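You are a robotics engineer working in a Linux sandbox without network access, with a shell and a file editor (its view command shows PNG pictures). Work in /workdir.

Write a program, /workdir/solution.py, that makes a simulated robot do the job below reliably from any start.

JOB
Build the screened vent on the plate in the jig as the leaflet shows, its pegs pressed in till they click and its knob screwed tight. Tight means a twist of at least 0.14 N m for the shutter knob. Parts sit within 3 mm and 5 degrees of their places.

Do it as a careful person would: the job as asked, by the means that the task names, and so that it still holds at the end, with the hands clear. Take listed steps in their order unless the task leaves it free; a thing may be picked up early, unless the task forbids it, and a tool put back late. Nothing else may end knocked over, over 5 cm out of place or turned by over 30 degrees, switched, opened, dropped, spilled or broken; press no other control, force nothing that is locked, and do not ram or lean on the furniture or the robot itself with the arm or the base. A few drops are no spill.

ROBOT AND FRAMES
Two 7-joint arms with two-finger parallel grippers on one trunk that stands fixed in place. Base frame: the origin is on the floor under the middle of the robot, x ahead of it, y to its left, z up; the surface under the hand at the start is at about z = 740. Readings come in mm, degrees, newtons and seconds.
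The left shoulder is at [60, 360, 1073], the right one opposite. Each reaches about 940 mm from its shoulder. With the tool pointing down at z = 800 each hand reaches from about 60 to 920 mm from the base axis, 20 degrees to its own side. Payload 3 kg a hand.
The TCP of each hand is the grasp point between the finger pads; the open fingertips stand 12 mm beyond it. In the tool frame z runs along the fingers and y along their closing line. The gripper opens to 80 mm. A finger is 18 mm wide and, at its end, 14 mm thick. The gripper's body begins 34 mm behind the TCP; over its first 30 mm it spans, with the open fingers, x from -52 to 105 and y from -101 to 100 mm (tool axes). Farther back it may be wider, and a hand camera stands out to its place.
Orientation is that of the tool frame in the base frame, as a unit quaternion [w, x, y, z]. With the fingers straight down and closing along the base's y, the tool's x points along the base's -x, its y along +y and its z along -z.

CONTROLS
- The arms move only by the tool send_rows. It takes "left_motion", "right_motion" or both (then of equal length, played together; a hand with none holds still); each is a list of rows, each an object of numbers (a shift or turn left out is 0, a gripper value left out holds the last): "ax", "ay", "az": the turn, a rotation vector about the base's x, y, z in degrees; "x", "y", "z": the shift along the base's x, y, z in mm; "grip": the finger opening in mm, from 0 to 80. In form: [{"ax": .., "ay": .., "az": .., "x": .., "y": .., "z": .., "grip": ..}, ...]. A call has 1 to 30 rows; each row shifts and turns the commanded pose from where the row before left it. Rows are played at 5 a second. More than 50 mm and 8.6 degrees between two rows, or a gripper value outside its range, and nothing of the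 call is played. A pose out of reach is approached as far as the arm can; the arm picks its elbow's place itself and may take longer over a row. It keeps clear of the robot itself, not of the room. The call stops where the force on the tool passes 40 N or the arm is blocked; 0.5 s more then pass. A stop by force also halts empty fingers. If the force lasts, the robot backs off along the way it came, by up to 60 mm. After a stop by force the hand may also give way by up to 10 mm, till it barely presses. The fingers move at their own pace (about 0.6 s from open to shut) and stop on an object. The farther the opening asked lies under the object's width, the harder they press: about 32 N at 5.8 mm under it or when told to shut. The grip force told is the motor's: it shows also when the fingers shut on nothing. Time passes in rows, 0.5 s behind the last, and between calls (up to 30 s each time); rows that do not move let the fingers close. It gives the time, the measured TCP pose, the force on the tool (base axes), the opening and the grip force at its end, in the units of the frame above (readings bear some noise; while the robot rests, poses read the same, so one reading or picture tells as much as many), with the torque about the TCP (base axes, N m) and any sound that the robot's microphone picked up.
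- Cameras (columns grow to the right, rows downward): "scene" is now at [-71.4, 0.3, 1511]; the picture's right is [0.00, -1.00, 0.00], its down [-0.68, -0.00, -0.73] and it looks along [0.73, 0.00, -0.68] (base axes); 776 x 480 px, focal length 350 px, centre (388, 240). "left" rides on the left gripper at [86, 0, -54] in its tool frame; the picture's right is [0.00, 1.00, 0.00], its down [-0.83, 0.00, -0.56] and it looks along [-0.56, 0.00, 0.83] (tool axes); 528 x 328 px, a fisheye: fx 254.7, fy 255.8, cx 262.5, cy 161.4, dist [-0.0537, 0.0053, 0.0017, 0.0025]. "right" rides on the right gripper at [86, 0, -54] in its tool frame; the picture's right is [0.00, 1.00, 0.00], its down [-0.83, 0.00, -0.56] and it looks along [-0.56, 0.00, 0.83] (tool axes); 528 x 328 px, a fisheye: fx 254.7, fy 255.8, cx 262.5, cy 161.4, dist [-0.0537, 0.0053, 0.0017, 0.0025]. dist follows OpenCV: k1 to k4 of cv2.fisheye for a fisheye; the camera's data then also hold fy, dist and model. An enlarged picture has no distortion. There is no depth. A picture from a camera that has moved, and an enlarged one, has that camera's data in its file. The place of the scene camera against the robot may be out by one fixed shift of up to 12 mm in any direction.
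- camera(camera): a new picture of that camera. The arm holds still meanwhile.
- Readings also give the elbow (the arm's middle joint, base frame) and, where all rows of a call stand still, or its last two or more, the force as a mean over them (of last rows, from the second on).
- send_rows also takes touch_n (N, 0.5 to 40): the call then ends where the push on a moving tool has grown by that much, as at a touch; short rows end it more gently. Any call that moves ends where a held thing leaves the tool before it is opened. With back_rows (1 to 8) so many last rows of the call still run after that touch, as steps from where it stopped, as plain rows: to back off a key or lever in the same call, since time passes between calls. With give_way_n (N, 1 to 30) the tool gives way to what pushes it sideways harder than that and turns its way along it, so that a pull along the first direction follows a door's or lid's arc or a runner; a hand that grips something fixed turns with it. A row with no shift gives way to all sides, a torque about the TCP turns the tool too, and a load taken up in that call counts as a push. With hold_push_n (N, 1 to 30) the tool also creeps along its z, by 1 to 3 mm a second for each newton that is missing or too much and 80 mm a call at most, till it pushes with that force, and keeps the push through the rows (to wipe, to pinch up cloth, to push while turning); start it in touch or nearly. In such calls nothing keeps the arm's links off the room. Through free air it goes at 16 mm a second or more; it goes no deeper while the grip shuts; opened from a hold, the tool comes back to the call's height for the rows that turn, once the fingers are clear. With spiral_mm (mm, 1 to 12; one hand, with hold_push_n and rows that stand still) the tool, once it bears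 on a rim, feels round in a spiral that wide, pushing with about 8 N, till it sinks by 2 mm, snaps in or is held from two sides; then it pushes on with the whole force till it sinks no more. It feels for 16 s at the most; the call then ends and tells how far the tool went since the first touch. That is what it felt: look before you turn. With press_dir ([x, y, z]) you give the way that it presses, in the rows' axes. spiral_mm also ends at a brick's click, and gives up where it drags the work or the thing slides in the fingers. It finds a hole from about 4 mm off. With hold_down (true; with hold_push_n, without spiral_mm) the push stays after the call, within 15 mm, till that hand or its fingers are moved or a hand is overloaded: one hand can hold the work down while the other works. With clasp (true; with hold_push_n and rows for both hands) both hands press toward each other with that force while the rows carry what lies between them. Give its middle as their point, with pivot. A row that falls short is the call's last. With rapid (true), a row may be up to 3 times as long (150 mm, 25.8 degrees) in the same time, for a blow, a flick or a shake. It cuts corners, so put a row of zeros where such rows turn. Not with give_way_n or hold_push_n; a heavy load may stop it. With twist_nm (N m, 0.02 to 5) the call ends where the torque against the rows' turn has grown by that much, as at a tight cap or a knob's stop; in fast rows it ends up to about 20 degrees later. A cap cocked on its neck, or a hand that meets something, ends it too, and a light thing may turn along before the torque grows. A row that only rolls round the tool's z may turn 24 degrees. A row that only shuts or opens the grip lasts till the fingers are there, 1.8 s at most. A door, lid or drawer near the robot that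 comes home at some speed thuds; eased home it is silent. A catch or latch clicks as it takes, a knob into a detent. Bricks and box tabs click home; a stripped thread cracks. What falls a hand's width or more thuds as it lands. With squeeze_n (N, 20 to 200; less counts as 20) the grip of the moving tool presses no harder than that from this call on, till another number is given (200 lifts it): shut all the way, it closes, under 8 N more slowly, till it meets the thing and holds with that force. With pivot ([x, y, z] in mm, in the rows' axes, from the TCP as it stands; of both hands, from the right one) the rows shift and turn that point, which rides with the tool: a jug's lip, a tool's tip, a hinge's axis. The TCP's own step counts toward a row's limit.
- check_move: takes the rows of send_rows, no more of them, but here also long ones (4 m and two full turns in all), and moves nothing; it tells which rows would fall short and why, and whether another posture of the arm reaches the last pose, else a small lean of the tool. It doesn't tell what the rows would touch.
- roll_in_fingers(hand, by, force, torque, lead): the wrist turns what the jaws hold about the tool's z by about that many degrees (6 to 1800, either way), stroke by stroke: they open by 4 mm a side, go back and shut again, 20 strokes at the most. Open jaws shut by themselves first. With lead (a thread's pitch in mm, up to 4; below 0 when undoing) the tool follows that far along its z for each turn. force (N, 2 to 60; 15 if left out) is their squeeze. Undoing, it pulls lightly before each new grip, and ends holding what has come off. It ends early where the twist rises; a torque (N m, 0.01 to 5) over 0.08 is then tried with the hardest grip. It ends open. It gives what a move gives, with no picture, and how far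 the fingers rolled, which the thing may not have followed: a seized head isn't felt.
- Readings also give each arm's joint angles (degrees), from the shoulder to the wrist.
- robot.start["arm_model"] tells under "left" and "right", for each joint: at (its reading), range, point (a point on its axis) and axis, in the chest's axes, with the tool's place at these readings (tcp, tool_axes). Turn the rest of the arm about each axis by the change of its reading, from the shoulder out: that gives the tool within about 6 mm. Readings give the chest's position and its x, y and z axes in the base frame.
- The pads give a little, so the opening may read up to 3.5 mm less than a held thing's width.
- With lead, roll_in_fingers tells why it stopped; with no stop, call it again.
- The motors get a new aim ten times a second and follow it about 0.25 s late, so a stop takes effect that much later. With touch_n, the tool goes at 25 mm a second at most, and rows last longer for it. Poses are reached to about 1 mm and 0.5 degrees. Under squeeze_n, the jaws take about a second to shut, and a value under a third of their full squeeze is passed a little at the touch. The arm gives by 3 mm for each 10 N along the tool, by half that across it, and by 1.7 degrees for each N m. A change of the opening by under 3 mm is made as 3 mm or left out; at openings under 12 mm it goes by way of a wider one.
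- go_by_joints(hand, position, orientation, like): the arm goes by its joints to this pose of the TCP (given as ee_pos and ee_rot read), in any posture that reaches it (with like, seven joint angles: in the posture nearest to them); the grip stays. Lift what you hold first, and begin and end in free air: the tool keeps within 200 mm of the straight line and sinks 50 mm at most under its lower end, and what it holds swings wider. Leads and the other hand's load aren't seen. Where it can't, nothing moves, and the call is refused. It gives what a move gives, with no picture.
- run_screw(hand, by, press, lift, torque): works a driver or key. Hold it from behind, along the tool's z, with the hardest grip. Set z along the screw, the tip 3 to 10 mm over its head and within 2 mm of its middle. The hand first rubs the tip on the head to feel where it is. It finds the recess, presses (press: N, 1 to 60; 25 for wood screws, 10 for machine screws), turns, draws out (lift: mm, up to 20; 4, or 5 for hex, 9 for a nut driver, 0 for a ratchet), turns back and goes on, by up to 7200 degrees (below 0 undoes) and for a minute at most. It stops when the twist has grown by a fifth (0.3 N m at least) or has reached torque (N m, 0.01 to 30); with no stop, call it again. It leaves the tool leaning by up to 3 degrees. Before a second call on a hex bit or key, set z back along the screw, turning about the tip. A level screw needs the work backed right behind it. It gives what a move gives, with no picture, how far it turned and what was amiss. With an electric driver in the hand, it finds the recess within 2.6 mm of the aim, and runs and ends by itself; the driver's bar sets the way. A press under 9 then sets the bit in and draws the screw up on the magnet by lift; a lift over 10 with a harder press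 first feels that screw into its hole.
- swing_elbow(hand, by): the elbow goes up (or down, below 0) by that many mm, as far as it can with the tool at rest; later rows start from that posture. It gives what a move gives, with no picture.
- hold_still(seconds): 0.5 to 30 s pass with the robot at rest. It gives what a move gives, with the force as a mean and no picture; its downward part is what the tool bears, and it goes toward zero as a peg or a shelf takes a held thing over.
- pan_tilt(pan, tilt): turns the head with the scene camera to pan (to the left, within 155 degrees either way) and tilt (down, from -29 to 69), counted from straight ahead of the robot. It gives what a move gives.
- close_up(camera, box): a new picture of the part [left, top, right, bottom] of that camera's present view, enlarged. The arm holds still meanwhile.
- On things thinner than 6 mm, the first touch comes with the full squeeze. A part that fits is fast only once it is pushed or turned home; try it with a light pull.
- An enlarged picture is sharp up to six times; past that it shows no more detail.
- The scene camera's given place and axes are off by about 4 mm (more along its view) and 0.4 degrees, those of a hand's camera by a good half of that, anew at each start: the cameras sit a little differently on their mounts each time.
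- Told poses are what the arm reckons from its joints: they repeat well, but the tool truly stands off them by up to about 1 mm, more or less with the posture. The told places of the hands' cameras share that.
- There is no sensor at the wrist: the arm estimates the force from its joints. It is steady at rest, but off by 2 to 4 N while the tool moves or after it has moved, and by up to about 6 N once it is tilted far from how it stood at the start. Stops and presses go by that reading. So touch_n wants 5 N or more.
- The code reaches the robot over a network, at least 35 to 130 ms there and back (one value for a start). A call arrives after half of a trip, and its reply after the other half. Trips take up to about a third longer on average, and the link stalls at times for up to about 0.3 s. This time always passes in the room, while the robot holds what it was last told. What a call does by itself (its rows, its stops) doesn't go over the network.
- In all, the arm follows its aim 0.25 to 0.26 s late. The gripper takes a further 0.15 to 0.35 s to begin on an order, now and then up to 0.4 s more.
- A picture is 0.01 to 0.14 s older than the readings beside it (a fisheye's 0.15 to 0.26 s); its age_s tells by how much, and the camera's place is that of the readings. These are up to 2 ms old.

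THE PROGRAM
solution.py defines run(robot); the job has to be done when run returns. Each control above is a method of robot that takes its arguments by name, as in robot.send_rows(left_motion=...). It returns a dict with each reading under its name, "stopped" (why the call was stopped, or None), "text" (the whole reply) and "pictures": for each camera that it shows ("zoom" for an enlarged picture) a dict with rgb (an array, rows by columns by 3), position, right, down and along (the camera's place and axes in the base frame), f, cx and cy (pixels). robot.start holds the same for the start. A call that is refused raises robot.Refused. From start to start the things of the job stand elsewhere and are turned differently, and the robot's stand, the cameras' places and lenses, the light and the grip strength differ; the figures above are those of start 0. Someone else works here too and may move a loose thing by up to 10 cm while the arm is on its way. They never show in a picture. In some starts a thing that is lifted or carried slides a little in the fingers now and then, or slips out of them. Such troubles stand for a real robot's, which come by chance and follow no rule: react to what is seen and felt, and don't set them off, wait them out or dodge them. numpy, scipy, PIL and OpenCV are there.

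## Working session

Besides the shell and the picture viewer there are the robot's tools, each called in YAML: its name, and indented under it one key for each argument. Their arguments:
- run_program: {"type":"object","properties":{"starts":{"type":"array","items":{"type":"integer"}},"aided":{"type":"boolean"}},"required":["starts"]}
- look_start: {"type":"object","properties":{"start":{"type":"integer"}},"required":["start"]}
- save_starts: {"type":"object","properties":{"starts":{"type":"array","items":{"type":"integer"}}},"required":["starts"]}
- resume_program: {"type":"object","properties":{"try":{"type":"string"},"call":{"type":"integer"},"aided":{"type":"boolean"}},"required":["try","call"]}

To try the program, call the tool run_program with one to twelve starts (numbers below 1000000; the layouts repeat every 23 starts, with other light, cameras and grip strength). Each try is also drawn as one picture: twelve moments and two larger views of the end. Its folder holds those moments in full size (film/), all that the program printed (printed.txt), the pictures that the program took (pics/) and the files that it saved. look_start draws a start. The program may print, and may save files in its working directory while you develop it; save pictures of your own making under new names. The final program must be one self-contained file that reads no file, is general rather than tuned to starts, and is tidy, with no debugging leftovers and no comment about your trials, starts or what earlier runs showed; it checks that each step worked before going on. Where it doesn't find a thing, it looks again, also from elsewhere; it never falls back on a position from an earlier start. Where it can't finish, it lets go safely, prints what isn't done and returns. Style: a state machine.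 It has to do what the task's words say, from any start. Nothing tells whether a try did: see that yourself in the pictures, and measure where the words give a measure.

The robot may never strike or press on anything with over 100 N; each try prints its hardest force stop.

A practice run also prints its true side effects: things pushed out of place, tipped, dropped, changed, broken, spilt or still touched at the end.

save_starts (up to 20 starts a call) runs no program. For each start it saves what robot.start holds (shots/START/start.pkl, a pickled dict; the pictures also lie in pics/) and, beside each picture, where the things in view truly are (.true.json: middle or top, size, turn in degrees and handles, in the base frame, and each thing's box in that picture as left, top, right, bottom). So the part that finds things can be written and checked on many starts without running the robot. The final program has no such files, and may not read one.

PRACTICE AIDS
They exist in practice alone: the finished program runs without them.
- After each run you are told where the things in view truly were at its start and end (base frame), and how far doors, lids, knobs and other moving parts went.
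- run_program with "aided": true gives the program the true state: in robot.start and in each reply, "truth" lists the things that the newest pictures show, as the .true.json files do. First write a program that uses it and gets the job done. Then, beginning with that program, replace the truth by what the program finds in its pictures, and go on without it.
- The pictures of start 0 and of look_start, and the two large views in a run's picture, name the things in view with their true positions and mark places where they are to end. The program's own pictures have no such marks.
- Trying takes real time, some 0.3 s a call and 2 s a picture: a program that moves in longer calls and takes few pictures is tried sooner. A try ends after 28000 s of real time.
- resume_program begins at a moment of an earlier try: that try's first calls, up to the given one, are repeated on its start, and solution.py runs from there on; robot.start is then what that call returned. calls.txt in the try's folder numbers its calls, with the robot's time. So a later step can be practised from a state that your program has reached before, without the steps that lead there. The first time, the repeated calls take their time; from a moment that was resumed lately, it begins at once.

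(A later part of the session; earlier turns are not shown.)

View /workdir/runs/002_start0/film.png

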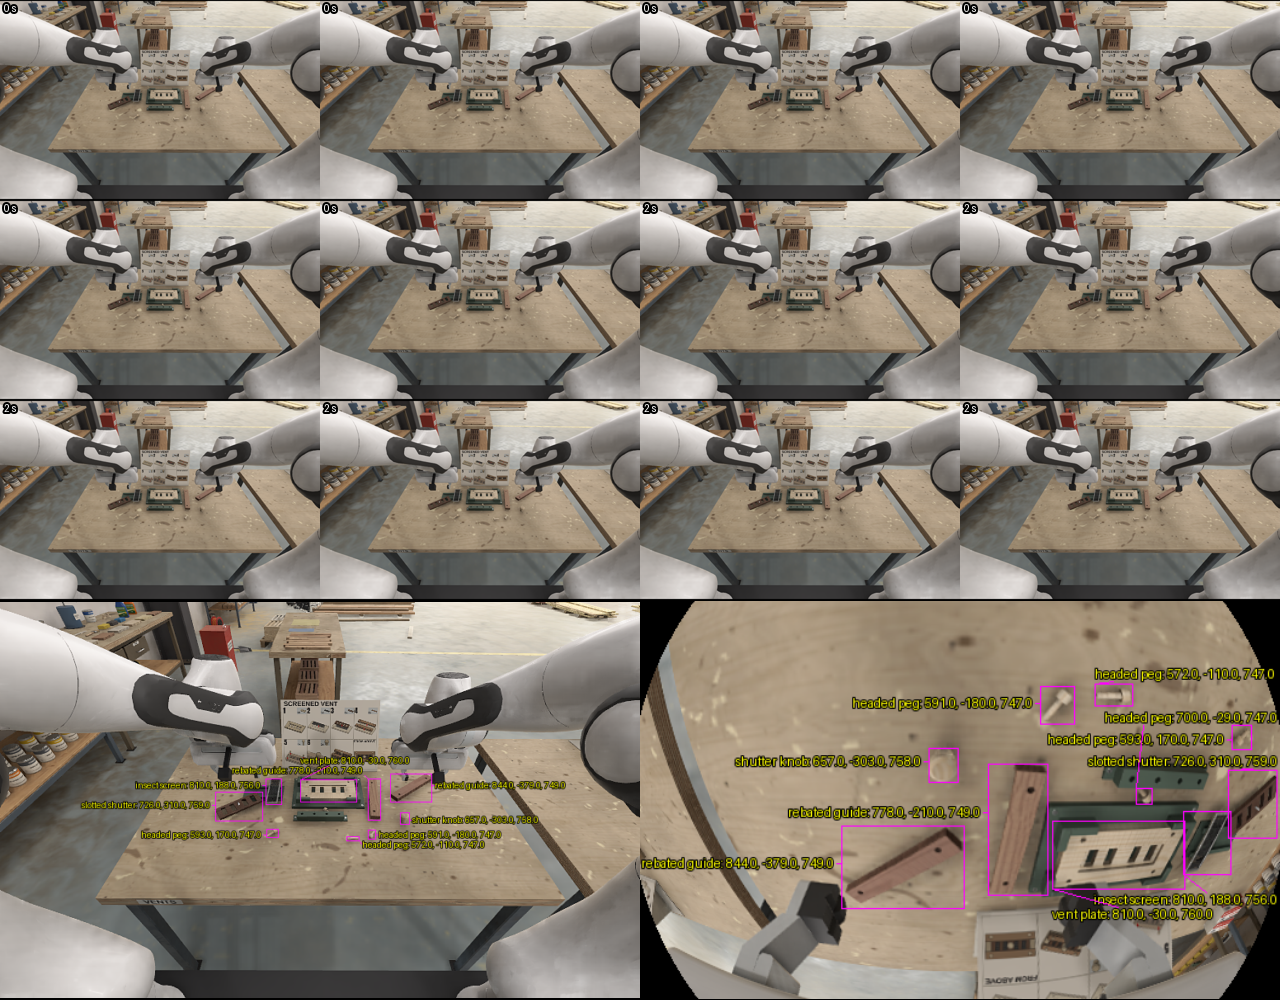

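View /workdir/runs/002_start0/leaf.png

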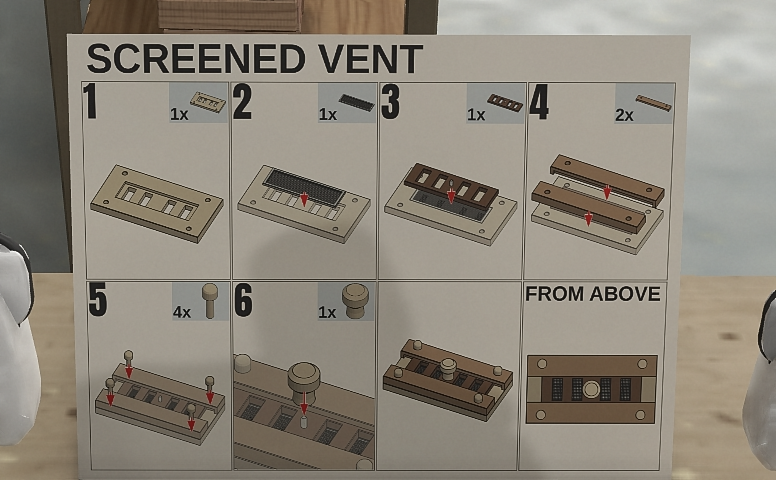

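View /workdir/runs/002_start0/jig.png

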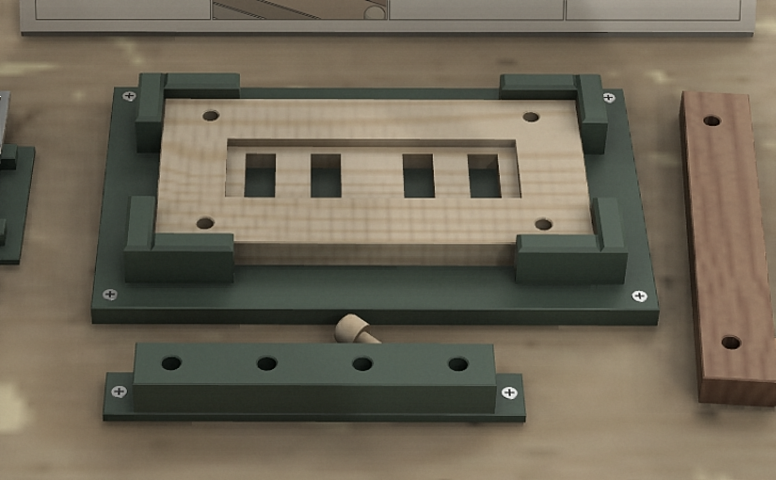

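View /workdir/runs/002_start0/L.png

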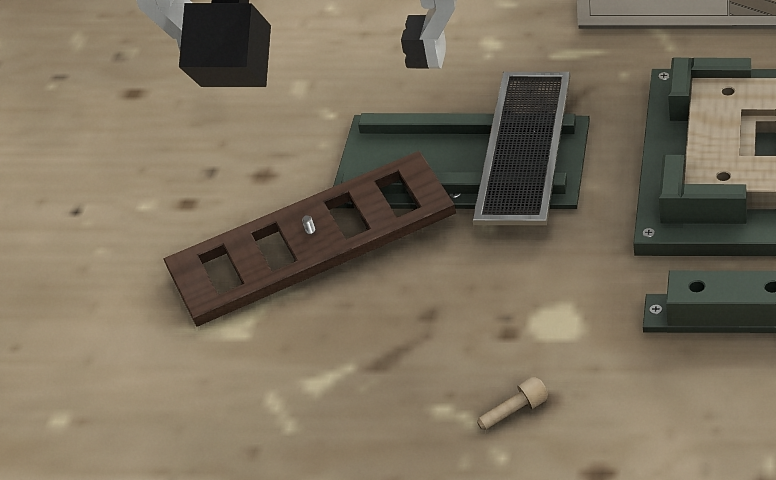

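View /workdir/runs/002_start0/R.png

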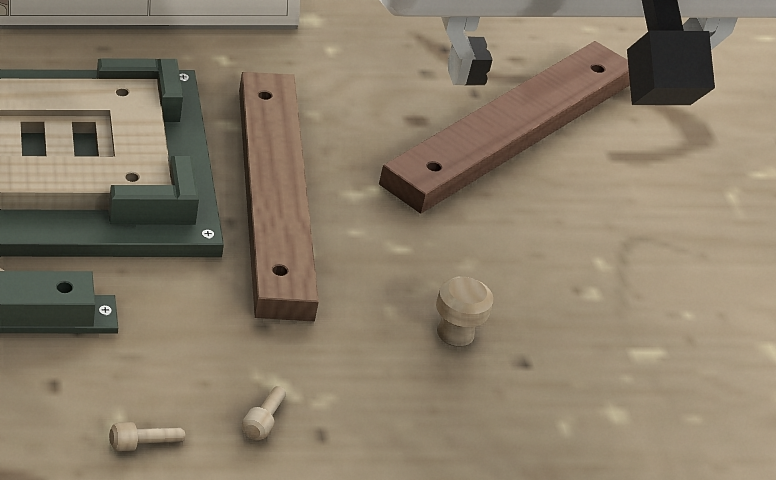

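```bash
cd /workdir; cat > /tmp/ls.py <<'EOF'
import json,pickle
for s in range(20):
    T={}
    print('== start',s)
    d=pickle.load(open(f'shots/{s}/start.pkl','rb'))
    print(d['left_ee_pos'],d['right_ee_pos'],d['chest position'],d['head pan, tilt'], d['pictures']['scene']['position'], d['pictures']['scene']['f'])
    seen=set()
    for c in ['scene','left','right']:
        for t in json.load(open(f'shots/{s}/pics/000_{c}.true.json'))['things']:
            k=(t['name'],tuple(t['centre']))
            if k in seen: continue
            seen.add(k)
            print('  ',t['name'][:16].ljust(16),[int(v) for v in t['centre']],[int(v) for v in t['size']],int(t['yaw']),t['tilt'],[int(v) for v in t['foot_top_z']])
EOF
python3 /tmp/ls.py
```

```text
== start 0
[529.6, 213.4, 1056.0] [583.7, -289.1, 1005.6] [-0.0, 0.0, 1073.1] [0.2, 43.0] [-7.140e+01  3.000e-01  1.511e+03] 349.8
   insect screen    [810, 188, 756] [150, 46, 5] 0 0 [754, 759]
   slotted shutter  [726, 310, 759] [170, 54, 22] 122 7 [740, 778]
   rebated guide    [778, -210, 749] [220, 36, 18] -4 0 [740, 758]
   rebated guide    [844, -379, 749] [220, 36, 18] 128 0 [740, 758]
   headed peg       [572, -110, 747] [16, 16, 42] -136 82 [734, 759]
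   headed peg       [591, -180, 747] [16, 16, 42] -86 82 [734, 759]
   headed peg       [593, 170, 747] [16, 16, 42] -179 82 [734, 759]
   headed peg       [700, -29, 747] [16, 16, 42] -73 82 [734, 759]
   shutter knob     [657, -303, 758] [31, 31, 37] -9 0 [740, 777]
   vent plate       [810, -30, 760] [220, 115, 16] -90 0 [752, 768]
== start 1
[631.7, 213.8, 1032.6] [512.3, -231.7, 1098.7] [-0.0, 0.2, 1073.0] [-4.0, 45.2] [ -73.7   -6.4 1507.4] 328.7
   insect screen    [810, 188, 756] [150, 46, 5] 0 0 [754, 759]
   slotted shutter  [802, 299, 765] [170, 54, 22] 171 0 [754, 776]
   rebated guide    [744, -237, 749] [220, 36, 18] -7 0 [740, 758]
   rebated guide    [770, -346, 749] [220, 36, 18] -177 0 [740, 758]
   headed peg       [501, -7, 747] [16, 16, 42] 150 82 [734, 759]
   headed peg       [655, -167, 747] [16, 16, 42] -167 82 [734, 759]
   headed peg       [679, 106, 749] [16, 16, 42] 37 95 [738, 761]
   headed peg       [754, 148, 747] [16, 16, 42] 149 82 [734, 759]
   shutter knob     [615, 34, 758] [31, 31, 37] -25 0 [740, 777]
   vent plate       [810, -30, 760] [220, 115, 16] -90 0 [752, 768]
== start 2
[551.4, 235.1, 1053.9] [613.7, -181.4, 994.4] [0.0, -0.0, 1072.9] [1.8, 44.3] [ -72.7    2.9 1508.8] 351.2
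   insect screen    [810, 288, 756] [150, 46, 5] 0 0 [754, 759]
   slotted shutter  [758, 427, 761] [170, 54, 22] 117 7 [740, 782]
   rebated guide    [765, -151, 749] [220, 36, 18] 13 0 [740, 758]
   rebated guide    [853, -237, 749] [220, 36, 18] 2 0 [740, 758]
   headed peg       [558, -61, 747] [16, 16, 42] 176 82 [734, 759]
   headed peg       [659, -64, 747] [16, 16, 42] -129 82 [734, 759]
   headed peg       [697, 94, 747] [16, 16, 42] -23 82 [734, 759]
   headed peg       [625, 275, 747] [16, 16, 42] 112 82 [734, 759]
   shutter knob     [586, 78, 758] [31, 31, 37] 37 0 [740, 777]
   vent plate       [810, 70, 760] [220, 115, 16] -90 0 [752, 768]
== start 3
[494.1, 246.0, 1025.7] [648.2, -202.8, 1066.6] [0.0, 0.1, 1073.0] [-8.8, 44.8] [ -74.2  -13.9 1508. ] 333.6
   insect screen    [810, 188, 756] [150, 46, 5] 0 0 [754, 759]
   slotted shutter  [897, 292, 753] [170, 54, 22] -59 5 [740, 767]
   rebated guide    [800, -225, 749] [220, 36, 18] 0 0 [740, 758]
   rebated guide    [742, -372, 749] [220, 36, 18] 135 0 [740, 758]
   headed peg       [801, 256, 752] [16, 16, 42] -32 82 [738, 765]
   headed peg       [587, -202, 747] [16, 16, 42] -57 82 [734, 759]
   headed peg       [574, 1, 747] [16, 16, 42] -164 82 [734, 759]
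   headed peg       [655, 102, 750] [16, 16, 42] 72 96 [738, 761]
   shutter knob     [780, 122, 758] [31, 31, 37] -176 0 [740, 777]
   vent plate       [810, -30, 760] [220, 115, 16] -90 0 [752, 768]
== start 4
[513.4, 332.5, 1072.6] [408.3, -42.3, 1076.9] [-0.0, -0.0, 1073.0] [2.6, 43.5] [ -72.     4.2 1510.1] 320.2
   insect screen    [810, 388, 756] [150, 46, 5] 0 0 [754, 759]
   slotted shutter  [790, 492, 765] [170, 54, 22] -46 0 [754, 776]
   rebated guide    [700, -37, 749] [220, 36, 18] 8 0 [740, 758]
   rebated guide    [800, -134, 749] [220, 36, 18] 12 0 [740, 758]
   headed peg       [662, 94, 749] [16, 16, 42] -36 95 [738, 761]
   headed peg       [667, 393, 747] [16, 16, 42] -145 82 [734, 759]
   headed peg       [751, 317, 754] [16, 16, 42] 115 111 [737, 770]
   headed peg       [625, 202, 747] [16, 16, 42] -140 82 [734, 759]
   shutter knob     [909, 194, 758] [31, 31, 37] -14 0 [740, 777]
== start 5
[570.7, 276.7, 1013.7] [526.6, -189.6, 999.8] [0.1, -0.0, 1072.9] [3.4, 43.7] [ -72.3    5.5 1509.7] 396.1
   insect screen    [810, 188, 756] [150, 46, 5] 0 0 [754, 759]
   slotted shutter  [794, 332, 760] [170, 54, 22] 161 10 [740, 780]
   rebated guide    [748, -208, 749] [220, 36, 18] -10 0 [740, 758]
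   rebated guide    [860, -324, 749] [220, 36, 18] -177 0 [740, 758]
   headed peg       [758, 243, 747] [16, 16, 42] 137 82 [734, 759]
   headed peg       [700, 151, 747] [16, 16, 42] -58 82 [734, 759]
   headed peg       [634, -5, 747] [16, 16, 42] 74 82 [734, 759]
   headed peg       [709, -13, 747] [16, 16, 42] -145 82 [734, 759]
   shutter knob     [563, 84, 758] [31, 31, 37] -51 0 [740, 777]
   vent plate       [810, -30, 760] [220, 115, 16] -90 0 [752, 768]
== start 6
[596.3, 299.3, 1015.4] [627.9, -183.8, 1067.3] [0.2, -0.1, 1073.1] [-1.2, 44.6] [ -72.9   -1.9 1508.3] 332.5
   insect screen    [810, 288, 756] [150, 46, 5] 0 0 [754, 759]
   slotted shutter  [839, 412, 764] [170, 54, 22] 86 8 [740, 787]
   rebated guide    [641, -137, 749] [220, 36, 18] 172 0 [740, 758]
   rebated guide    [728, -289, 749] [220, 36, 18] -25 0 [740, 758]
   headed peg       [730, 223, 747] [16, 16, 42] 104 82 [734, 759]
   headed peg       [631, 160, 747] [16, 16, 42] -169 82 [734, 759]
   headed peg       [627, -24, 747] [16, 16, 42] -101 82 [734, 759]
   headed peg       [562, 19, 747] [16, 16, 42] -63 82 [734, 759]
   shutter knob     [878, -139, 758] [31, 31, 37] -147 0 [740, 777]
   vent plate       [810, 70, 760] [220, 115, 16] -90 0 [752, 768]
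== start 7
[517.3, 173.8, 1046.7] [628.5, -274.0, 1055.8] [0.0, 0.1, 1073.0] [4.4, 45.3] [ -73.8    6.9 1507.2] 294.2
   insect screen    [810, 188, 756] [150, 46, 5] 0 0 [754, 759]
   slotted shutter  [789, 319, 762] [170, 54, 22] -36 9 [740, 785]
   rebated guide    [821, -232, 749] [220, 36, 18] 1 0 [740, 758]
   rebated guide    [826, -409, 749] [220, 36, 18] -145 0 [740, 758]
   headed peg       [713, 83, 752] [16, 16, 42] 165 103 [737, 766]
   headed peg       [592, 92, 747] [16, 16, 42] 123 82 [734, 759]
   headed peg       [555, -166, 747] [16, 16, 42] 107 82 [734, 759]
   headed peg       [915, -137, 747] [16, 16, 42] 14 82 [733, 760]
   shutter knob     [582, -42, 758] [31, 31, 37] 150 0 [740, 777]
   vent plate       [810, -30, 760] [220, 115, 16] -90 0 [752, 768]
== start 8
[643.5, 245.5, 1062.8] [575.7, -278.8, 1069.2] [0.1, 0.0, 1073.2] [1.6, 43.7] [ -72.1    2.6 1509.8] 370.1
   insect screen    [810, 188, 756] [150, 46, 5] 0 0 [754, 759]
   slotted shutter  [811, 301, 765] [170, 54, 22] -49 0 [754, 776]
   rebated guide    [773, -218, 749] [220, 36, 18] -4 0 [740, 758]
   rebated guide    [898, -301, 749] [220, 36, 18] -8 0 [740, 758]
   headed peg       [669, 261, 747] [16, 16, 42] 128 82 [734, 759]
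   headed peg       [627, -269, 747] [16, 16, 42] 77 82 [734, 759]
   headed peg       [755, 117, 747] [16, 16, 42] 110 82 [733, 760]
   headed peg       [558, 59, 747] [16, 16, 42] -69 82 [734, 759]
   shutter knob     [845, -390, 758] [31, 31, 37] -51 0 [740, 777]
   vent plate       [810, -30, 760] [220, 115, 16] -90 0 [752, 768]
== start 9
[610.7, 206.3, 996.1] [558.5, -408.2, 1066.5] [-0.0, -0.0, 1073.0] [-8.6, 44.2] [ -73.5  -13.7 1509. ] 327.2
   insect screen    [810, 138, 756] [150, 46, 5] 0 0 [754, 759]
   slotted shutter  [775, 230, 765] [170, 54, 22] -33 0 [754, 776]
   rebated guide    [834, -249, 749] [220, 36, 18] 2 0 [740, 758]
   rebated guide    [697, -378, 749] [220, 36, 18] -26 0 [740, 758]
   headed peg       [620, -160, 747] [16, 16, 42] -160 82 [734, 759]
   headed peg       [740, 73, 747] [16, 16, 42] -57 82 [734, 759]
   headed peg       [653, -255, 747] [16, 16, 42] 143 82 [734, 759]
   headed peg       [577, 31, 747] [16, 16, 42] 170 82 [734, 759]
   shutter knob     [569, -57, 758] [31, 31, 37] 170 0 [740, 777]
   vent plate       [810, -80, 760] [220, 115, 16] -90 0 [752, 768]
== start 10
[632.0, 269.6, 1011.9] [633.3, -239.8, 1002.5] [0.0, -0.2, 1072.9] [7.3, 43.6] [ -72.8   11.7 1509.8] 373.8
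   insect screen    [810, 288, 756] [150, 46, 5] 0 0 [754, 759]
   slotted shutter  [699, 371, 751] [170, 54, 22] -93 0 [740, 762]
   rebated guide    [850, -137, 749] [220, 36, 18] 178 0 [740, 758]
   rebated guide    [814, -230, 749] [220, 36, 18] -14 0 [740, 758]
   headed peg       [579, 90, 747] [16, 16, 42] 73 82 [734, 759]
   headed peg       [566, 164, 747] [16, 16, 42] -174 82 [734, 759]
   headed peg       [619, -160, 747] [16, 16, 42] 146 82 [734, 759]
   headed peg       [654, -50, 747] [16, 16, 42] 18 82 [734, 759]
   shutter knob     [613, 3, 758] [31, 31, 37] -69 0 [740, 777]
   vent plate       [810, 70, 760] [220, 115, 16] -90 0 [752, 768]
== start 11
[642.5, 149.3, 1049.4] [636.0, -275.7, 1096.5] [0.0, 0.1, 1073.0] [4.1, 45.0] [ -73.6    6.5 1507.7] 288.6
   insect screen    [810, 138, 756] [150, 46, 5] 0 0 [754, 759]
   slotted shutter  [744, 275, 754] [170, 54, 22] -147 6 [740, 767]
   rebated guide    [795, -275, 749] [220, 36, 18] -13 0 [740, 758]
   rebated guide    [882, -407, 749] [220, 36, 18] -166 0 [740, 758]
   headed peg       [595, -139, 747] [16, 16, 42] 133 82 [734, 759]
   headed peg       [707, -18, 747] [16, 16, 42] 147 82 [734, 759]
   headed peg       [685, 148, 747] [16, 16, 42] 132 82 [734, 759]
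   headed peg       [709, -86, 747] [16, 16, 42] -14 82 [734, 759]
   shutter knob     [591, -213, 758] [31, 31, 37] -135 0 [740, 777]
   vent plate       [810, -80, 760] [220, 115, 16] -90 0 [752, 768]
== start 12
[562.6, 295.3, 1052.4] [491.5, -239.6, 1017.7] [0.1, 0.2, 1072.9] [6.1, 47.2] [ -76.     9.4 1504.3] 295.9
   insect screen    [810, 188, 756] [150, 46, 5] 0 0 [754, 759]
   slotted shutter  [833, 337, 761] [170, 54, 22] 65 7 [740, 782]
   rebated guide    [784, -210, 749] [220, 36, 18] 179 0 [740, 758]
   rebated guide    [886, -399, 749] [220, 36, 18] -90 0 [740, 758]
   headed peg       [698, -48, 747] [16, 16, 42] 18 82 [734, 759]
   headed peg       [751, 122, 747] [16, 16, 42] 106 82 [733, 760]
   headed peg       [553, -101, 747] [16, 16, 42] 118 82 [734, 759]
   headed peg       [652, -133, 747] [16, 16, 42] 88 82 [734, 759]
   shutter knob     [663, 161, 758] [31, 31, 37] -85 0 [740, 777]
== start 13
[577.8, 223.5, 1009.6] [560.0, -191.1, 1015.0] [0.1, 0.0, 1073.0] [-3.5, 44.0] [ -72.6   -5.6 1509.2] 367.0
   insect screen    [810, 188, 756] [150, 46, 5] 0 0 [754, 759]
   slotted shutter  [849, 354, 760] [170, 54, 22] 47 6 [740, 779]
   rebated guide    [704, -229, 749] [220, 36, 18] -1 0 [740, 758]
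   rebated guide    [741, -334, 749] [220, 36, 18] -1 0 [740, 758]
   headed peg       [571, -48, 747] [16, 16, 42] -116 82 [734, 759]
   headed peg       [554, -93, 747] [16, 16, 42] -178 82 [734, 759]
   headed peg       [619, 179, 747] [16, 16, 42] -143 82 [734, 759]
   headed peg       [710, -120, 747] [16, 16, 42] 27 82 [734, 759]
   shutter knob     [648, -108, 758] [31, 31, 37] 51 0 [740, 777]
   vent plate       [810, -30, 760] [220, 115, 16] -90 0 [752, 768]
== start 14
[508.6, 265.0, 1069.6] [479.0, -205.9, 1080.1] [0.0, 0.2, 1073.0] [-3.7, 44.5] [ -73.    -5.8 1508.5] 330.4
   insect screen    [810, 188, 756] [150, 46, 5] 0 0 [754, 759]
   slotted shutter  [793, 361, 759] [170, 54, 22] -88 6 [740, 779]
   rebated guide    [768, -341, 749] [220, 36, 18] 179 0 [740, 758]
   rebated guide    [602, -240, 749] [220, 36, 18] 79 0 [740, 758]
   headed peg       [584, 124, 747] [16, 16, 42] 143 82 [734, 759]
   headed peg       [559, 65, 747] [16, 16, 42] 167 82 [734, 759]
   headed peg       [680, 266, 747] [16, 16, 42] 80 82 [734, 759]
   headed peg       [718, -151, 754] [16, 16, 42] -174 113 [736, 772]
   shutter knob     [564, -39, 758] [31, 31, 37] 77 0 [740, 777]
== start 15
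[646.2, 171.5, 1042.1] [551.9, -339.7, 1023.6] [0.1, 0.0, 1072.9] [-4.5, 42.0] [ -70.9   -7.3 1512.5] 292.9
   insect screen    [810, 138, 756] [150, 46, 5] 0 0 [754, 759]
   slotted shutter  [771, 284, 759] [170, 54, 22] 169 5 [740, 777]
   rebated guide    [806, -263, 749] [220, 36, 18] 4 0 [740, 758]
   rebated guide    [738, -390, 749] [220, 36, 18] 33 0 [740, 758]
   headed peg       [670, 97, 747] [16, 16, 42] 158 82 [734, 759]
   headed peg       [600, 76, 747] [16, 16, 42] -86 82 [734, 759]
   headed peg       [914, -367, 747] [16, 16, 42] -137 82 [734, 759]
   headed peg       [595, 3, 747] [16, 16, 42] 56 82 [734, 759]
   shutter knob     [622, -187, 758] [31, 31, 37] 79 0 [740, 777]
   vent plate       [810, -80, 760] [220, 115, 16] -90 0 [752, 768]
== start 16
[482.3, 294.4, 1085.9] [545.4, -119.8, 1015.3] [0.1, -0.1, 1072.9] [-3.2, 44.1] [ -72.6   -5.1 1509.1] 388.1
   insect screen    [810, 188, 756] [150, 46, 5] 0 0 [754, 759]
   slotted shutter  [794, 268, 765] [170, 54, 22] 21 0 [754, 776]
   rebated guide    [631, -239, 749] [220, 36, 18] 103 0 [740, 758]
   rebated guide    [826, -411, 749] [220, 36, 18] -32 0 [740, 758]
   headed peg       [600, 124, 747] [16, 16, 42] 133 82 [734, 759]
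   headed peg       [713, 125, 747] [16, 16, 42] 2 82 [733, 760]
   headed peg       [636, 217, 747] [16, 16, 42] 161 82 [734, 759]
   headed peg       [631, -36, 747] [16, 16, 42] -172 82 [734, 759]
   shutter knob     [680, 148, 758] [31, 31, 37] 146 0 [740, 777]
   vent plate       [810, -30, 760] [220, 115, 16] -90 0 [752, 768]
== start 17
[473.8, 245.0, 1032.7] [517.1, -90.3, 1030.5] [-0.1, -0.3, 1073.0] [6.0, 45.0] [ -73.9    9.5 1507.6] 309.5
   insect screen    [810, 288, 756] [150, 46, 5] 0 0 [754, 759]
   slotted shutter  [675, 341, 751] [170, 54, 22] 97 0 [740, 762]
   rebated guide    [743, -123, 749] [220, 36, 18] 0 0 [740, 758]
   rebated guide    [808, -299, 749] [220, 36, 18] 28 0 [740, 758]
   headed peg       [581, 55, 747] [16, 16, 42] 174 82 [734, 759]
   headed peg       [525, -110, 747] [16, 16, 42] -153 82 [734, 759]
   headed peg       [605, 214, 747] [16, 16, 42] 126 82 [734, 759]
   headed peg       [670, -57, 747] [16, 16, 42] -88 82 [734, 759]
   shutter knob     [739, 222, 758] [31, 31, 37] -89 0 [740, 777]
   vent plate       [810, 70, 760] [220, 115, 16] -90 0 [752, 768]
== start 18
[609.2, 267.8, 1035.5] [608.6, -222.6, 1051.9] [-0.1, 0.1, 1073.0] [4.4, 43.1] [ -71.8    7.2 1510.7] 378.1
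   insect screen    [810, 288, 756] [150, 46, 5] 0 0 [754, 759]
   slotted shutter  [879, 409, 761] [170, 54, 22] 6 7 [740, 782]
   rebated guide    [791, -118, 749] [220, 36, 18] 2 0 [740, 758]
   rebated guide    [845, -187, 749] [220, 36, 18] 176 0 [740, 758]
   headed peg       [693, 370, 747] [16, 16, 42] 122 82 [734, 759]
   headed peg       [822, 236, 749] [16, 16, 42] -83 92 [740, 757]
   headed peg       [655, -44, 747] [16, 16, 42] -96 82 [734, 759]
   headed peg       [624, 164, 747] [16, 16, 42] 131 82 [734, 759]
   shutter knob     [749, -292, 758] [31, 31, 37] -68 0 [740, 777]
   vent plate       [810, 70, 760] [220, 115, 16] -90 0 [752, 768]
== start 19
[553.2, 266.0, 1035.4] [597.3, -333.8, 1005.2] [-0.0, -0.2, 1073.0] [-5.1, 43.8] [ -72.6   -8.1 1509.5] 394.8
   insect screen    [810, 188, 756] [150, 46, 5] 0 0 [754, 759]
   slotted shutter  [842, 358, 758] [170, 54, 22] -136 5 [740, 776]
   rebated guide    [797, -227, 749] [220, 36, 18] -7 0 [740, 758]
   rebated guide    [734, -381, 749] [220, 36, 18] 21 0 [740, 758]
   headed peg       [605, -115, 747] [16, 16, 42] 84 82 [734, 759]
   headed peg       [562, -25, 747] [16, 16, 42] -146 82 [734, 759]
   headed peg       [643, 21, 747] [16, 16, 42] -151 82 [734, 759]
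   headed peg       [611, 82, 747] [16, 16, 42] -156 82 [734, 759]
   shutter knob     [700, 46, 758] [31, 31, 37] -18 0 [740, 777]
   vent plate       [810, -30, 760] [220, 115, 16] -90 0 [752, 768]
```

```bash
cd /workdir; cat > /tmp/m.py <<'EOF'
import pickle,cv2,numpy as np
ims=[]
for s in range(20):
    d=pickle.load(open(f'shots/{s}/start.pkl','rb'))
    p=d['pictures']['scene']
    # rectify to the table plane
    xs=np.linspace(1020,460,280); ys=np.linspace(600,-540,570)
    X,Y=np.meshgrid(xs,ys,indexing='ij')
    P=np.stack([X,Y,np.full_like(X,750)],-1)-p['position']
    z=P@p['along']; u=P@p['right']/z*p['f']+p['cx']; v=P@p['down']/z*p['f']+p['cy']
    im=cv2.remap(p['rgb'],u.astype('f4'),v.astype('f4'),cv2.INTER_CUBIC)
    cv2.putText(im,str(s),(5,270),0,0.8,(255,0,0),2)
    ims.append(im)
for k in range(2):
    a=ims[k*10:k*10+10]+[ims[0]*0]*2
    M=np.vstack([np.hstack(a[i:i+3]) for i in range(0,12,3)])
    cv2.imwrite(f'/tmp/m{k}.png',M[...,::-1])
EOF
python3 /tmp/m.py
```

```text
(no output)
```

View /tmp/m0.png

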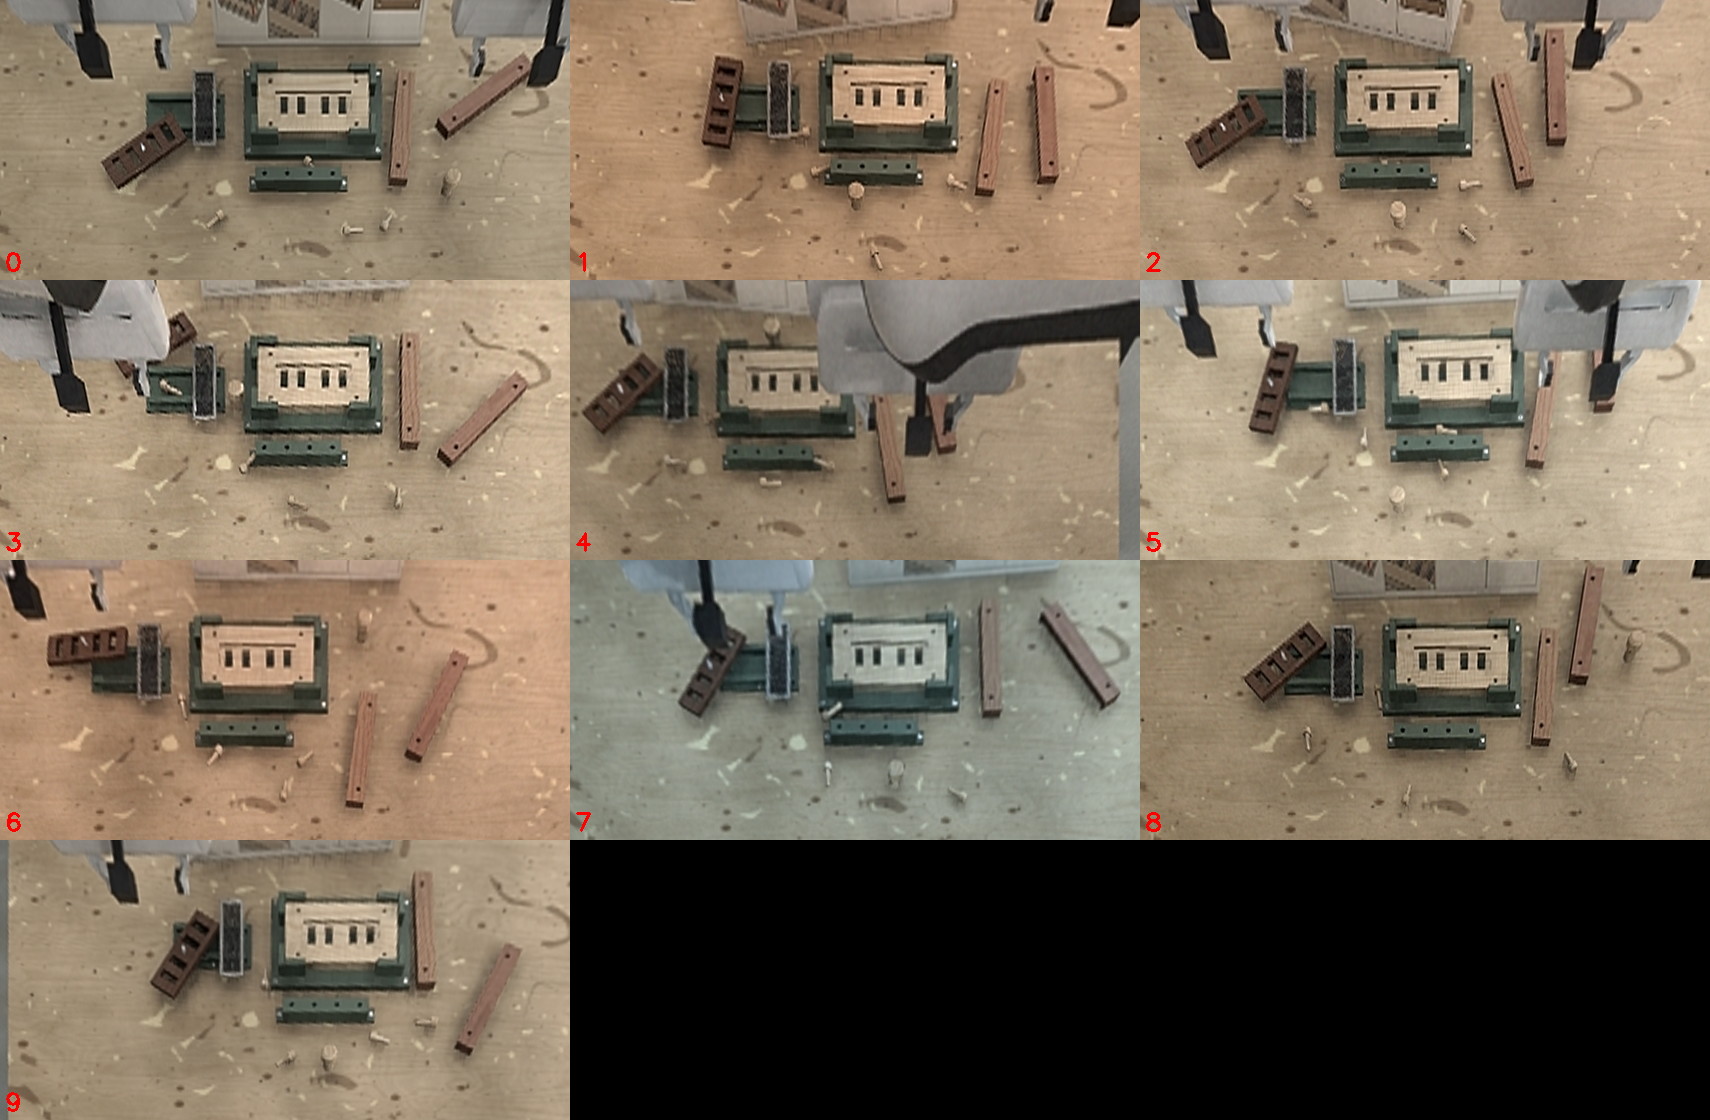

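View /tmp/m1.png

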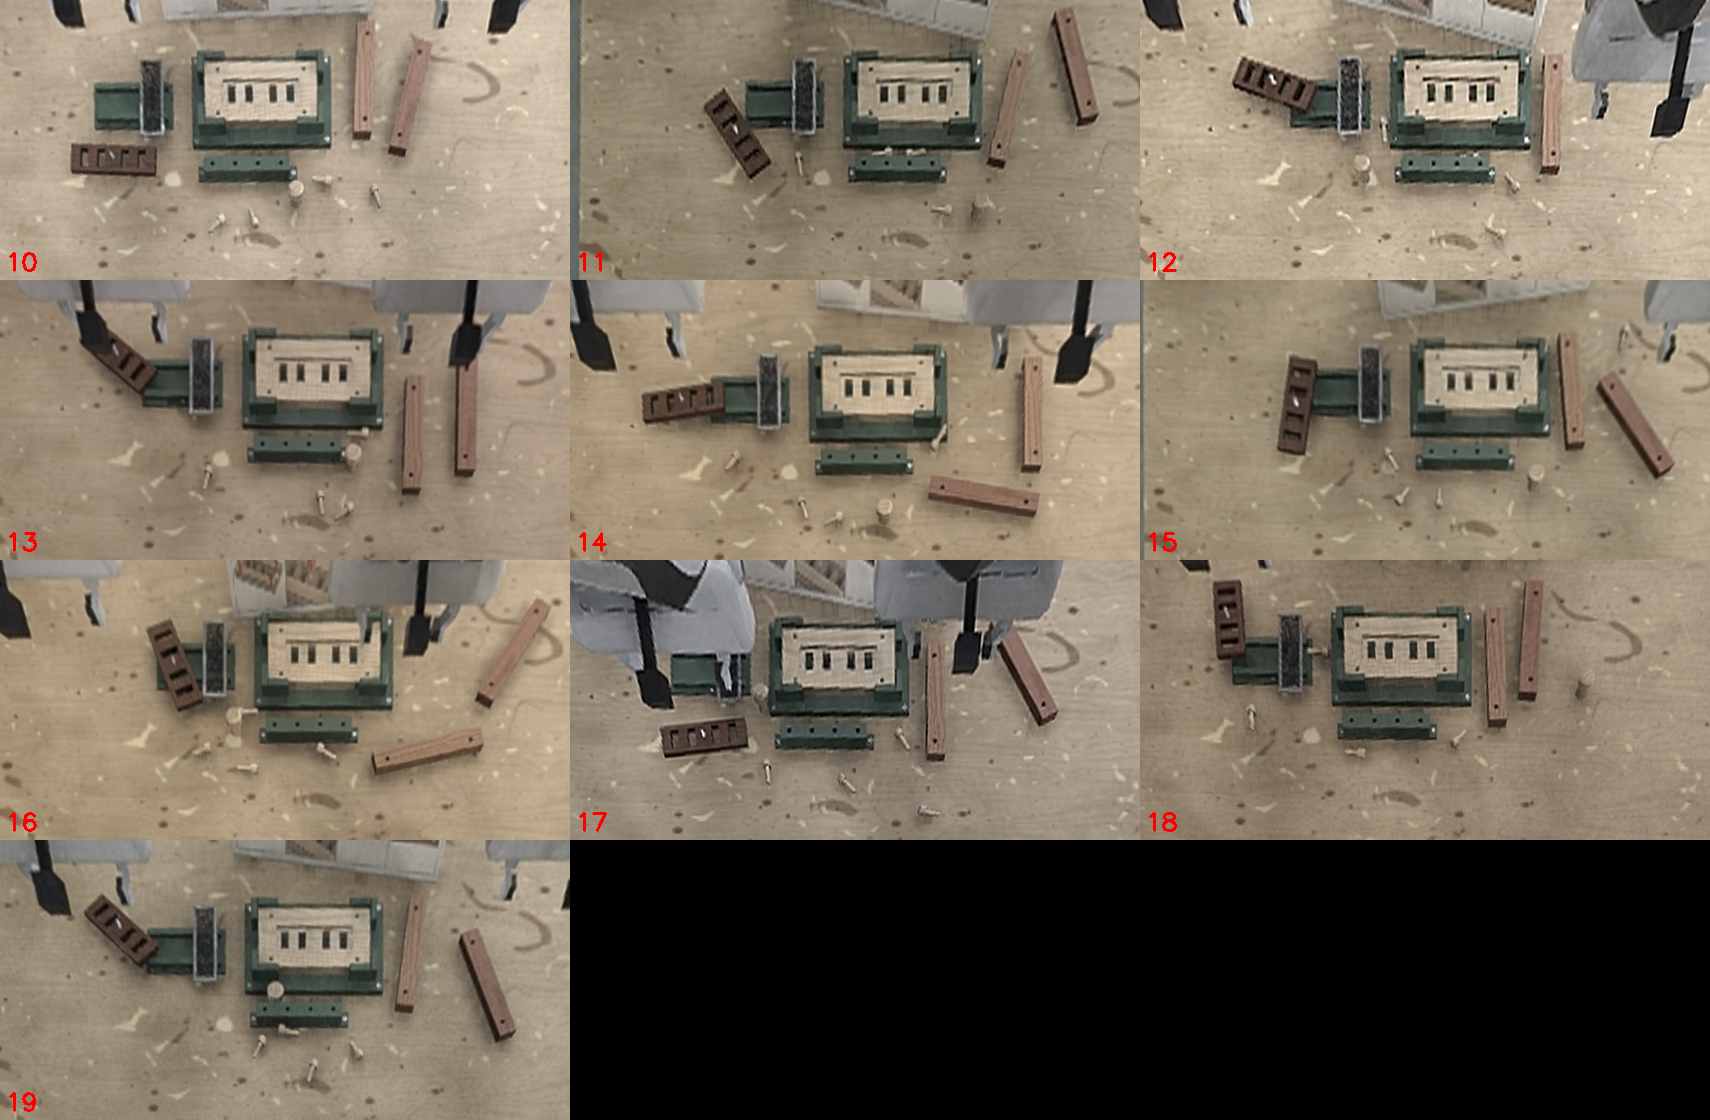

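```bash
cd /workdir; mkdir -p dev
cat > solution.py <<'EOF'
import numpy as np, pickle, os, sys
from PIL import Image
from scipy.spatial.transform import Rotation as Rot
def quat(R):
    q=Rot.from_matrix(R).as_quat(); return [float(q[3]),float(q[0]),float(q[1]),float(q[2])]
def run(robot):
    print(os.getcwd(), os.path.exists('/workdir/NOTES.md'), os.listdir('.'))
    cam=robot.start['pictures']['scene']
    P=np.array([380.,-20,1150])
    v=P-cam['position']; v/=np.linalg.norm(v)
    z=np.array([0,1.,0]); z-=v*(z@v); z/=np.linalg.norm(z)
    robot.send_rows(left_motion=[{'y':40}]*7)
    out={}
    def shot(name,r):
        d=P-cam['position']; u=d@cam['right']/(d@cam['along'])*cam['f']+cam['cx']; w=d@cam['down']/(d@cam['along'])*cam['f']+cam['cy']
        for tag,box in [('w',[u-30,w-75,u+210,w+75]),('n',[u-20,w-40,u+110,w+40])]:
            p=robot.close_up(camera='scene',box=[int(b) for b in box])['pictures']['zoom']
            out[name+tag]=(p,r['right_ee_pos'],r['right_ee_rot'],r['right_finger_gap'])
    for name,y in [('side',v),('front',np.cross(z,v)),('back',-np.cross(z,v))]:
        R=np.stack([np.cross(y,z),y,z],1)
        try:
            r=robot.go_by_joints(hand='right',position=P.tolist(),orientation=quat(R))
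        except robot.Refused as e:
            print(name,'refused',e); continue
        print(name,r['right_ee_pos'],r['right_joint angles'],r['stopped'])
        shot(name+'80',r)
        r=robot.send_rows(right_motion=[{'grip':0}]); shot(name+'0',r)
        print(r['text'], r['pictures'].keys())
        r=robot.send_rows(right_motion=[{'grip':40}]); shot(name+'40',r)
        r=robot.send_rows(right_motion=[{'grip':80}])
    pickle.dump(out,open('hand.pkl','wb'))
EOF
```

```text
(no output)
```

run_program:
  starts: [0]

```text
start 0: the program ran to its end; ended at 31 s after 31 calls; force stops 0; side effects: none; picture: runs/003_start0/film.png
truly, at the start (base frame, mm): insect screen middle [810.0, 188.0, 756.0], turned 0.0 degrees; slotted shutter middle [726.0, 310.0, 759.0], turned 122.0 degrees; rebated guide middle [778.0, -210.0, 749.0], turned -4.0 degrees; rebated guide middle [844.0, -379.0, 749.0], turned 128.0 degrees; headed peg middle [572.0, -110.0, 747.0], turned -136.0 degrees; headed peg middle [591.0, -180.0, 747.0], turned -86.0 degrees; headed peg middle [593.0, 170.0, 747.0], turned -179.0 degrees; headed peg middle [700.0, -29.0, 747.0], turned -73.0 degrees; shutter knob middle [657.0, -303.0, 758.0], turned -9.0 degrees; vent plate middle [810.0, -30.0, 760.0], turned -90.0 degrees
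truly, at the end (base frame, mm): insect screen middle [810.0, 188.0, 756.0], turned 0.0 degrees; slotted shutter middle [726.0, 310.0, 759.0], turned 122.0 degrees; rebated guide middle [778.0, -210.0, 749.0], turned -4.0 degrees; rebated guide middle [844.0, -379.0, 749.0], turned 128.0 degrees; headed peg middle [572.0, -110.0, 747.0], turned -136.0 degrees; headed peg middle [591.0, -180.0, 747.0], turned -86.0 degrees; headed peg middle [593.0, 170.0, 747.0], turned -179.0 degrees; headed peg middle [700.0, -29.0, 747.0], turned -73.0 degrees; shutter knob middle [657.0, -303.0, 758.0], turned -9.0 degrees
78.8, 1398.0]
right_ee_pos: [380.0, -19.9, 1150.4]
right_ee_rot: [-0.624, 0.649, 0.302, 0.313]
right_contact_force: [-1.1, 0.5, -1.0]
right_mean force: [-1.04, 0.45, -1.04]
right_torque: [0.16, 0.2, -0.24]
right_finger_gap: 0.0
right_finger_force: 25.3
right_joint angles: [65.0, -31.2, -32.2, 154.2, 103.7, 50.2, 81.3]
right_elbow: [56.0, -473.1, 1380.0]
right joints allow a turn about the tool's z of: [40.0, -290.0]
chest position: [-0.0, 0.0, 1073.1]
chest axes: [[1.0, 0.0, 0.0], [0.0, 1.0, 0.0], [0.0, 0.0, 1.0]]
head pan, tilt: [0.2, 43.0] dict_keys([])
front [379.9, -20.1, 1150.2] [-8.6, -32.3, 33.5, 156.8, 116.1, 82.2, -178.8] None
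clock: 18.8
left_ee_pos: [529.5, 493.8, 1055.7]
left_ee_rot: [0.0, 0.001, 1.0, 0.0]
left_contact_force: [-0.2, -1.3, 0.6]
left_mean force: [-0.12, -1.29, 0.59]
left_torque: [0.06, 0.13, 0.04]
left_finger_gap: 80.0
left_finger_force: 0.1
left_joint angles: [-3.6, -9.3, -11.9, 131.4, -2.3, 57.8, -14.2]
left_elbow: [87.0, 378.8, 1398.0]
right_ee_pos: [379.9, -20.1, 1150.2]
right_ee_rot: [-0.665, 0.67, -0.246, -0.221]
right_contact_force: [-0.6, 1.4, 0.6]
right_mean force: [-0.52, 1.4, 0.63]
right_torque: [-0.22, 0.21, -0.14]
right_finger_gap: 0.0
right_finger_force: 25.9
right_joint angles: [-8.6, -32.2, 33.5, 156.7, 116.1, 82.2, -178.7]
right_elbow: [-42.2, -298.0, 1376.9]
right joints allow a turn about the tool's z of: [300.0, -30.0]
chest position: [-0.0, 0.0, 1073.1]
chest axes: [[1.0, 0.0, 0.0], [0.0, 1.0, 0.0], [0.0, 0.0, 1.0]]
head pan, tilt: [0.2, 43.0] dict_keys([])
back [379.5, -19.6, 1150.2] [48.6, -27.4, -18.0, 154.7, 106.3, 58.3, -6.5] None
clock: 28.3
left_ee_pos: [529.5, 493.8, 1055.7]
left_ee_rot: [0.0, 0.001, 1.0, 0.0]
left_contact_force: [-1.3, -0.4, 0.2]
left_mean force: [-1.25, -0.41, 0.16]
left_torque: [-0.07, -0.08, 0.03]
left_finger_gap: 80.0
left_finger_force: 0.1
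left_joint angles: [-3.6, -9.3, -11.9, 131.4, -2.3, 57.8, -14.2]
left_elbow: [87.0, 378.8, 1398.0]
right_ee_pos: [379.9, -20.0, 1149.7]
right_ee_rot: [-0.223, 0.246, 0.671, 0.663]
right_contact_force: [-0.8, -0.5, -0.6]
right_mean force: [-0.8, -0.45, -0.57]
right_torque: [-0.12, 0.22, -0.14]
right_finger_gap: 0.0
right_finger_force: 25.8
right_joint angles: [48.6, -27.3, -18.0, 154.7, 106.3, 58.4, -6.6]
right_elbow: [28.9, -433.0, 1390.0]
right joints allow a turn about the tool's z of: [120.0, -200.0]
chest position: [-0.0, 0.0, 1073.1]
chest axes: [[1.0, 0.0, 0.0], [0.0, 1.0, 0.0], [0.0, 0.0, 1.0]]
head pan, tilt: [0.2, 43.0] dict_keys([])
```

```bash
cd /workdir; head -3 runs/003_start0/printed.txt; cat > /tmp/h.py <<'EOF'
import pickle,cv2,numpy as np
from scipy.spatial.transform import Rotation as Rot
o=pickle.load(open('runs/003_start0/hand.pkl','rb'))
def rect(key,ax,lat,zr,s,off=0):
    p,pos,q,g=o[key]; R=Rot.from_quat([*q[1:],q[0]]).as_matrix()
    a=np.arange(lat[0],lat[1],1/s); z=np.arange(zr[0],zr[1],1/s)
    Z,A=np.meshgrid(z,a,indexing='ij')
    L=np.zeros(Z.shape+(3,)); L[...,ax]=A; L[...,2]=Z; L[...,1-ax]=off
    P=L@R.T+pos-p['position']
    d=P@p['along']; u=P@p['right']/d*p['f']+p['cx']; v=P@p['down']/d*p['f']+p['cy']
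    im=cv2.remap(p['rgb'],u.astype('f4'),v.astype('f4'),cv2.INTER_CUBIC)
    st=20 if s<4 else 10
    for t in range(-400,400,st):
        x=int((t-lat[0])*s); y=int((t-zr[0])*s)
        for tt in range(-400,400,st): cv2.circle(im,(x,int((tt-zr[0])*s)),1,(255,0,0) if t and tt else (0,255,0),-1)
        cv2.putText(im,str(t),(x-8,10),0,0.33,(255,255,0),1); cv2.putText(im,str(t),(0,y+3),0,0.33,(255,255,0),1)
    return im
a=rect('side80w',0,(-130,130),(-300,30),2.2); b=rect('front80w',1,(-130,130),(-300,30),2.2);c=rect('back0w',1,(-130,130),(-300,30),2.2)
cv2.imwrite('/tmp/h1.png',np.hstack([a,b,c])[...,::-1])
a=rect('side0n',0,(-70,130),(-100,25),4.2); b=rect('back0n',1,(-75,75),(-100,25),4.2);c=rect('back80n',1,(-100,100),(-100,25),4.2);d=rect('back40n',1,(-75,75),(-100,25),4.2)
cv2.imwrite('/tmp/h2.png',np.vstack([np.hstack([a,b]),np.hstack([c,d])])[...,::-1])
EOF
python3 /tmp/h.py
```

```text
/workdir/runs/003_start0 True ['.link', 'solution.py', 'printed.txt', 'pics']
side [380.1, -20.1, 1150.4] [65.0, -31.2, -32.3, 154.2, 103.7, 50.2, 81.4] None
clock: 7.2
```

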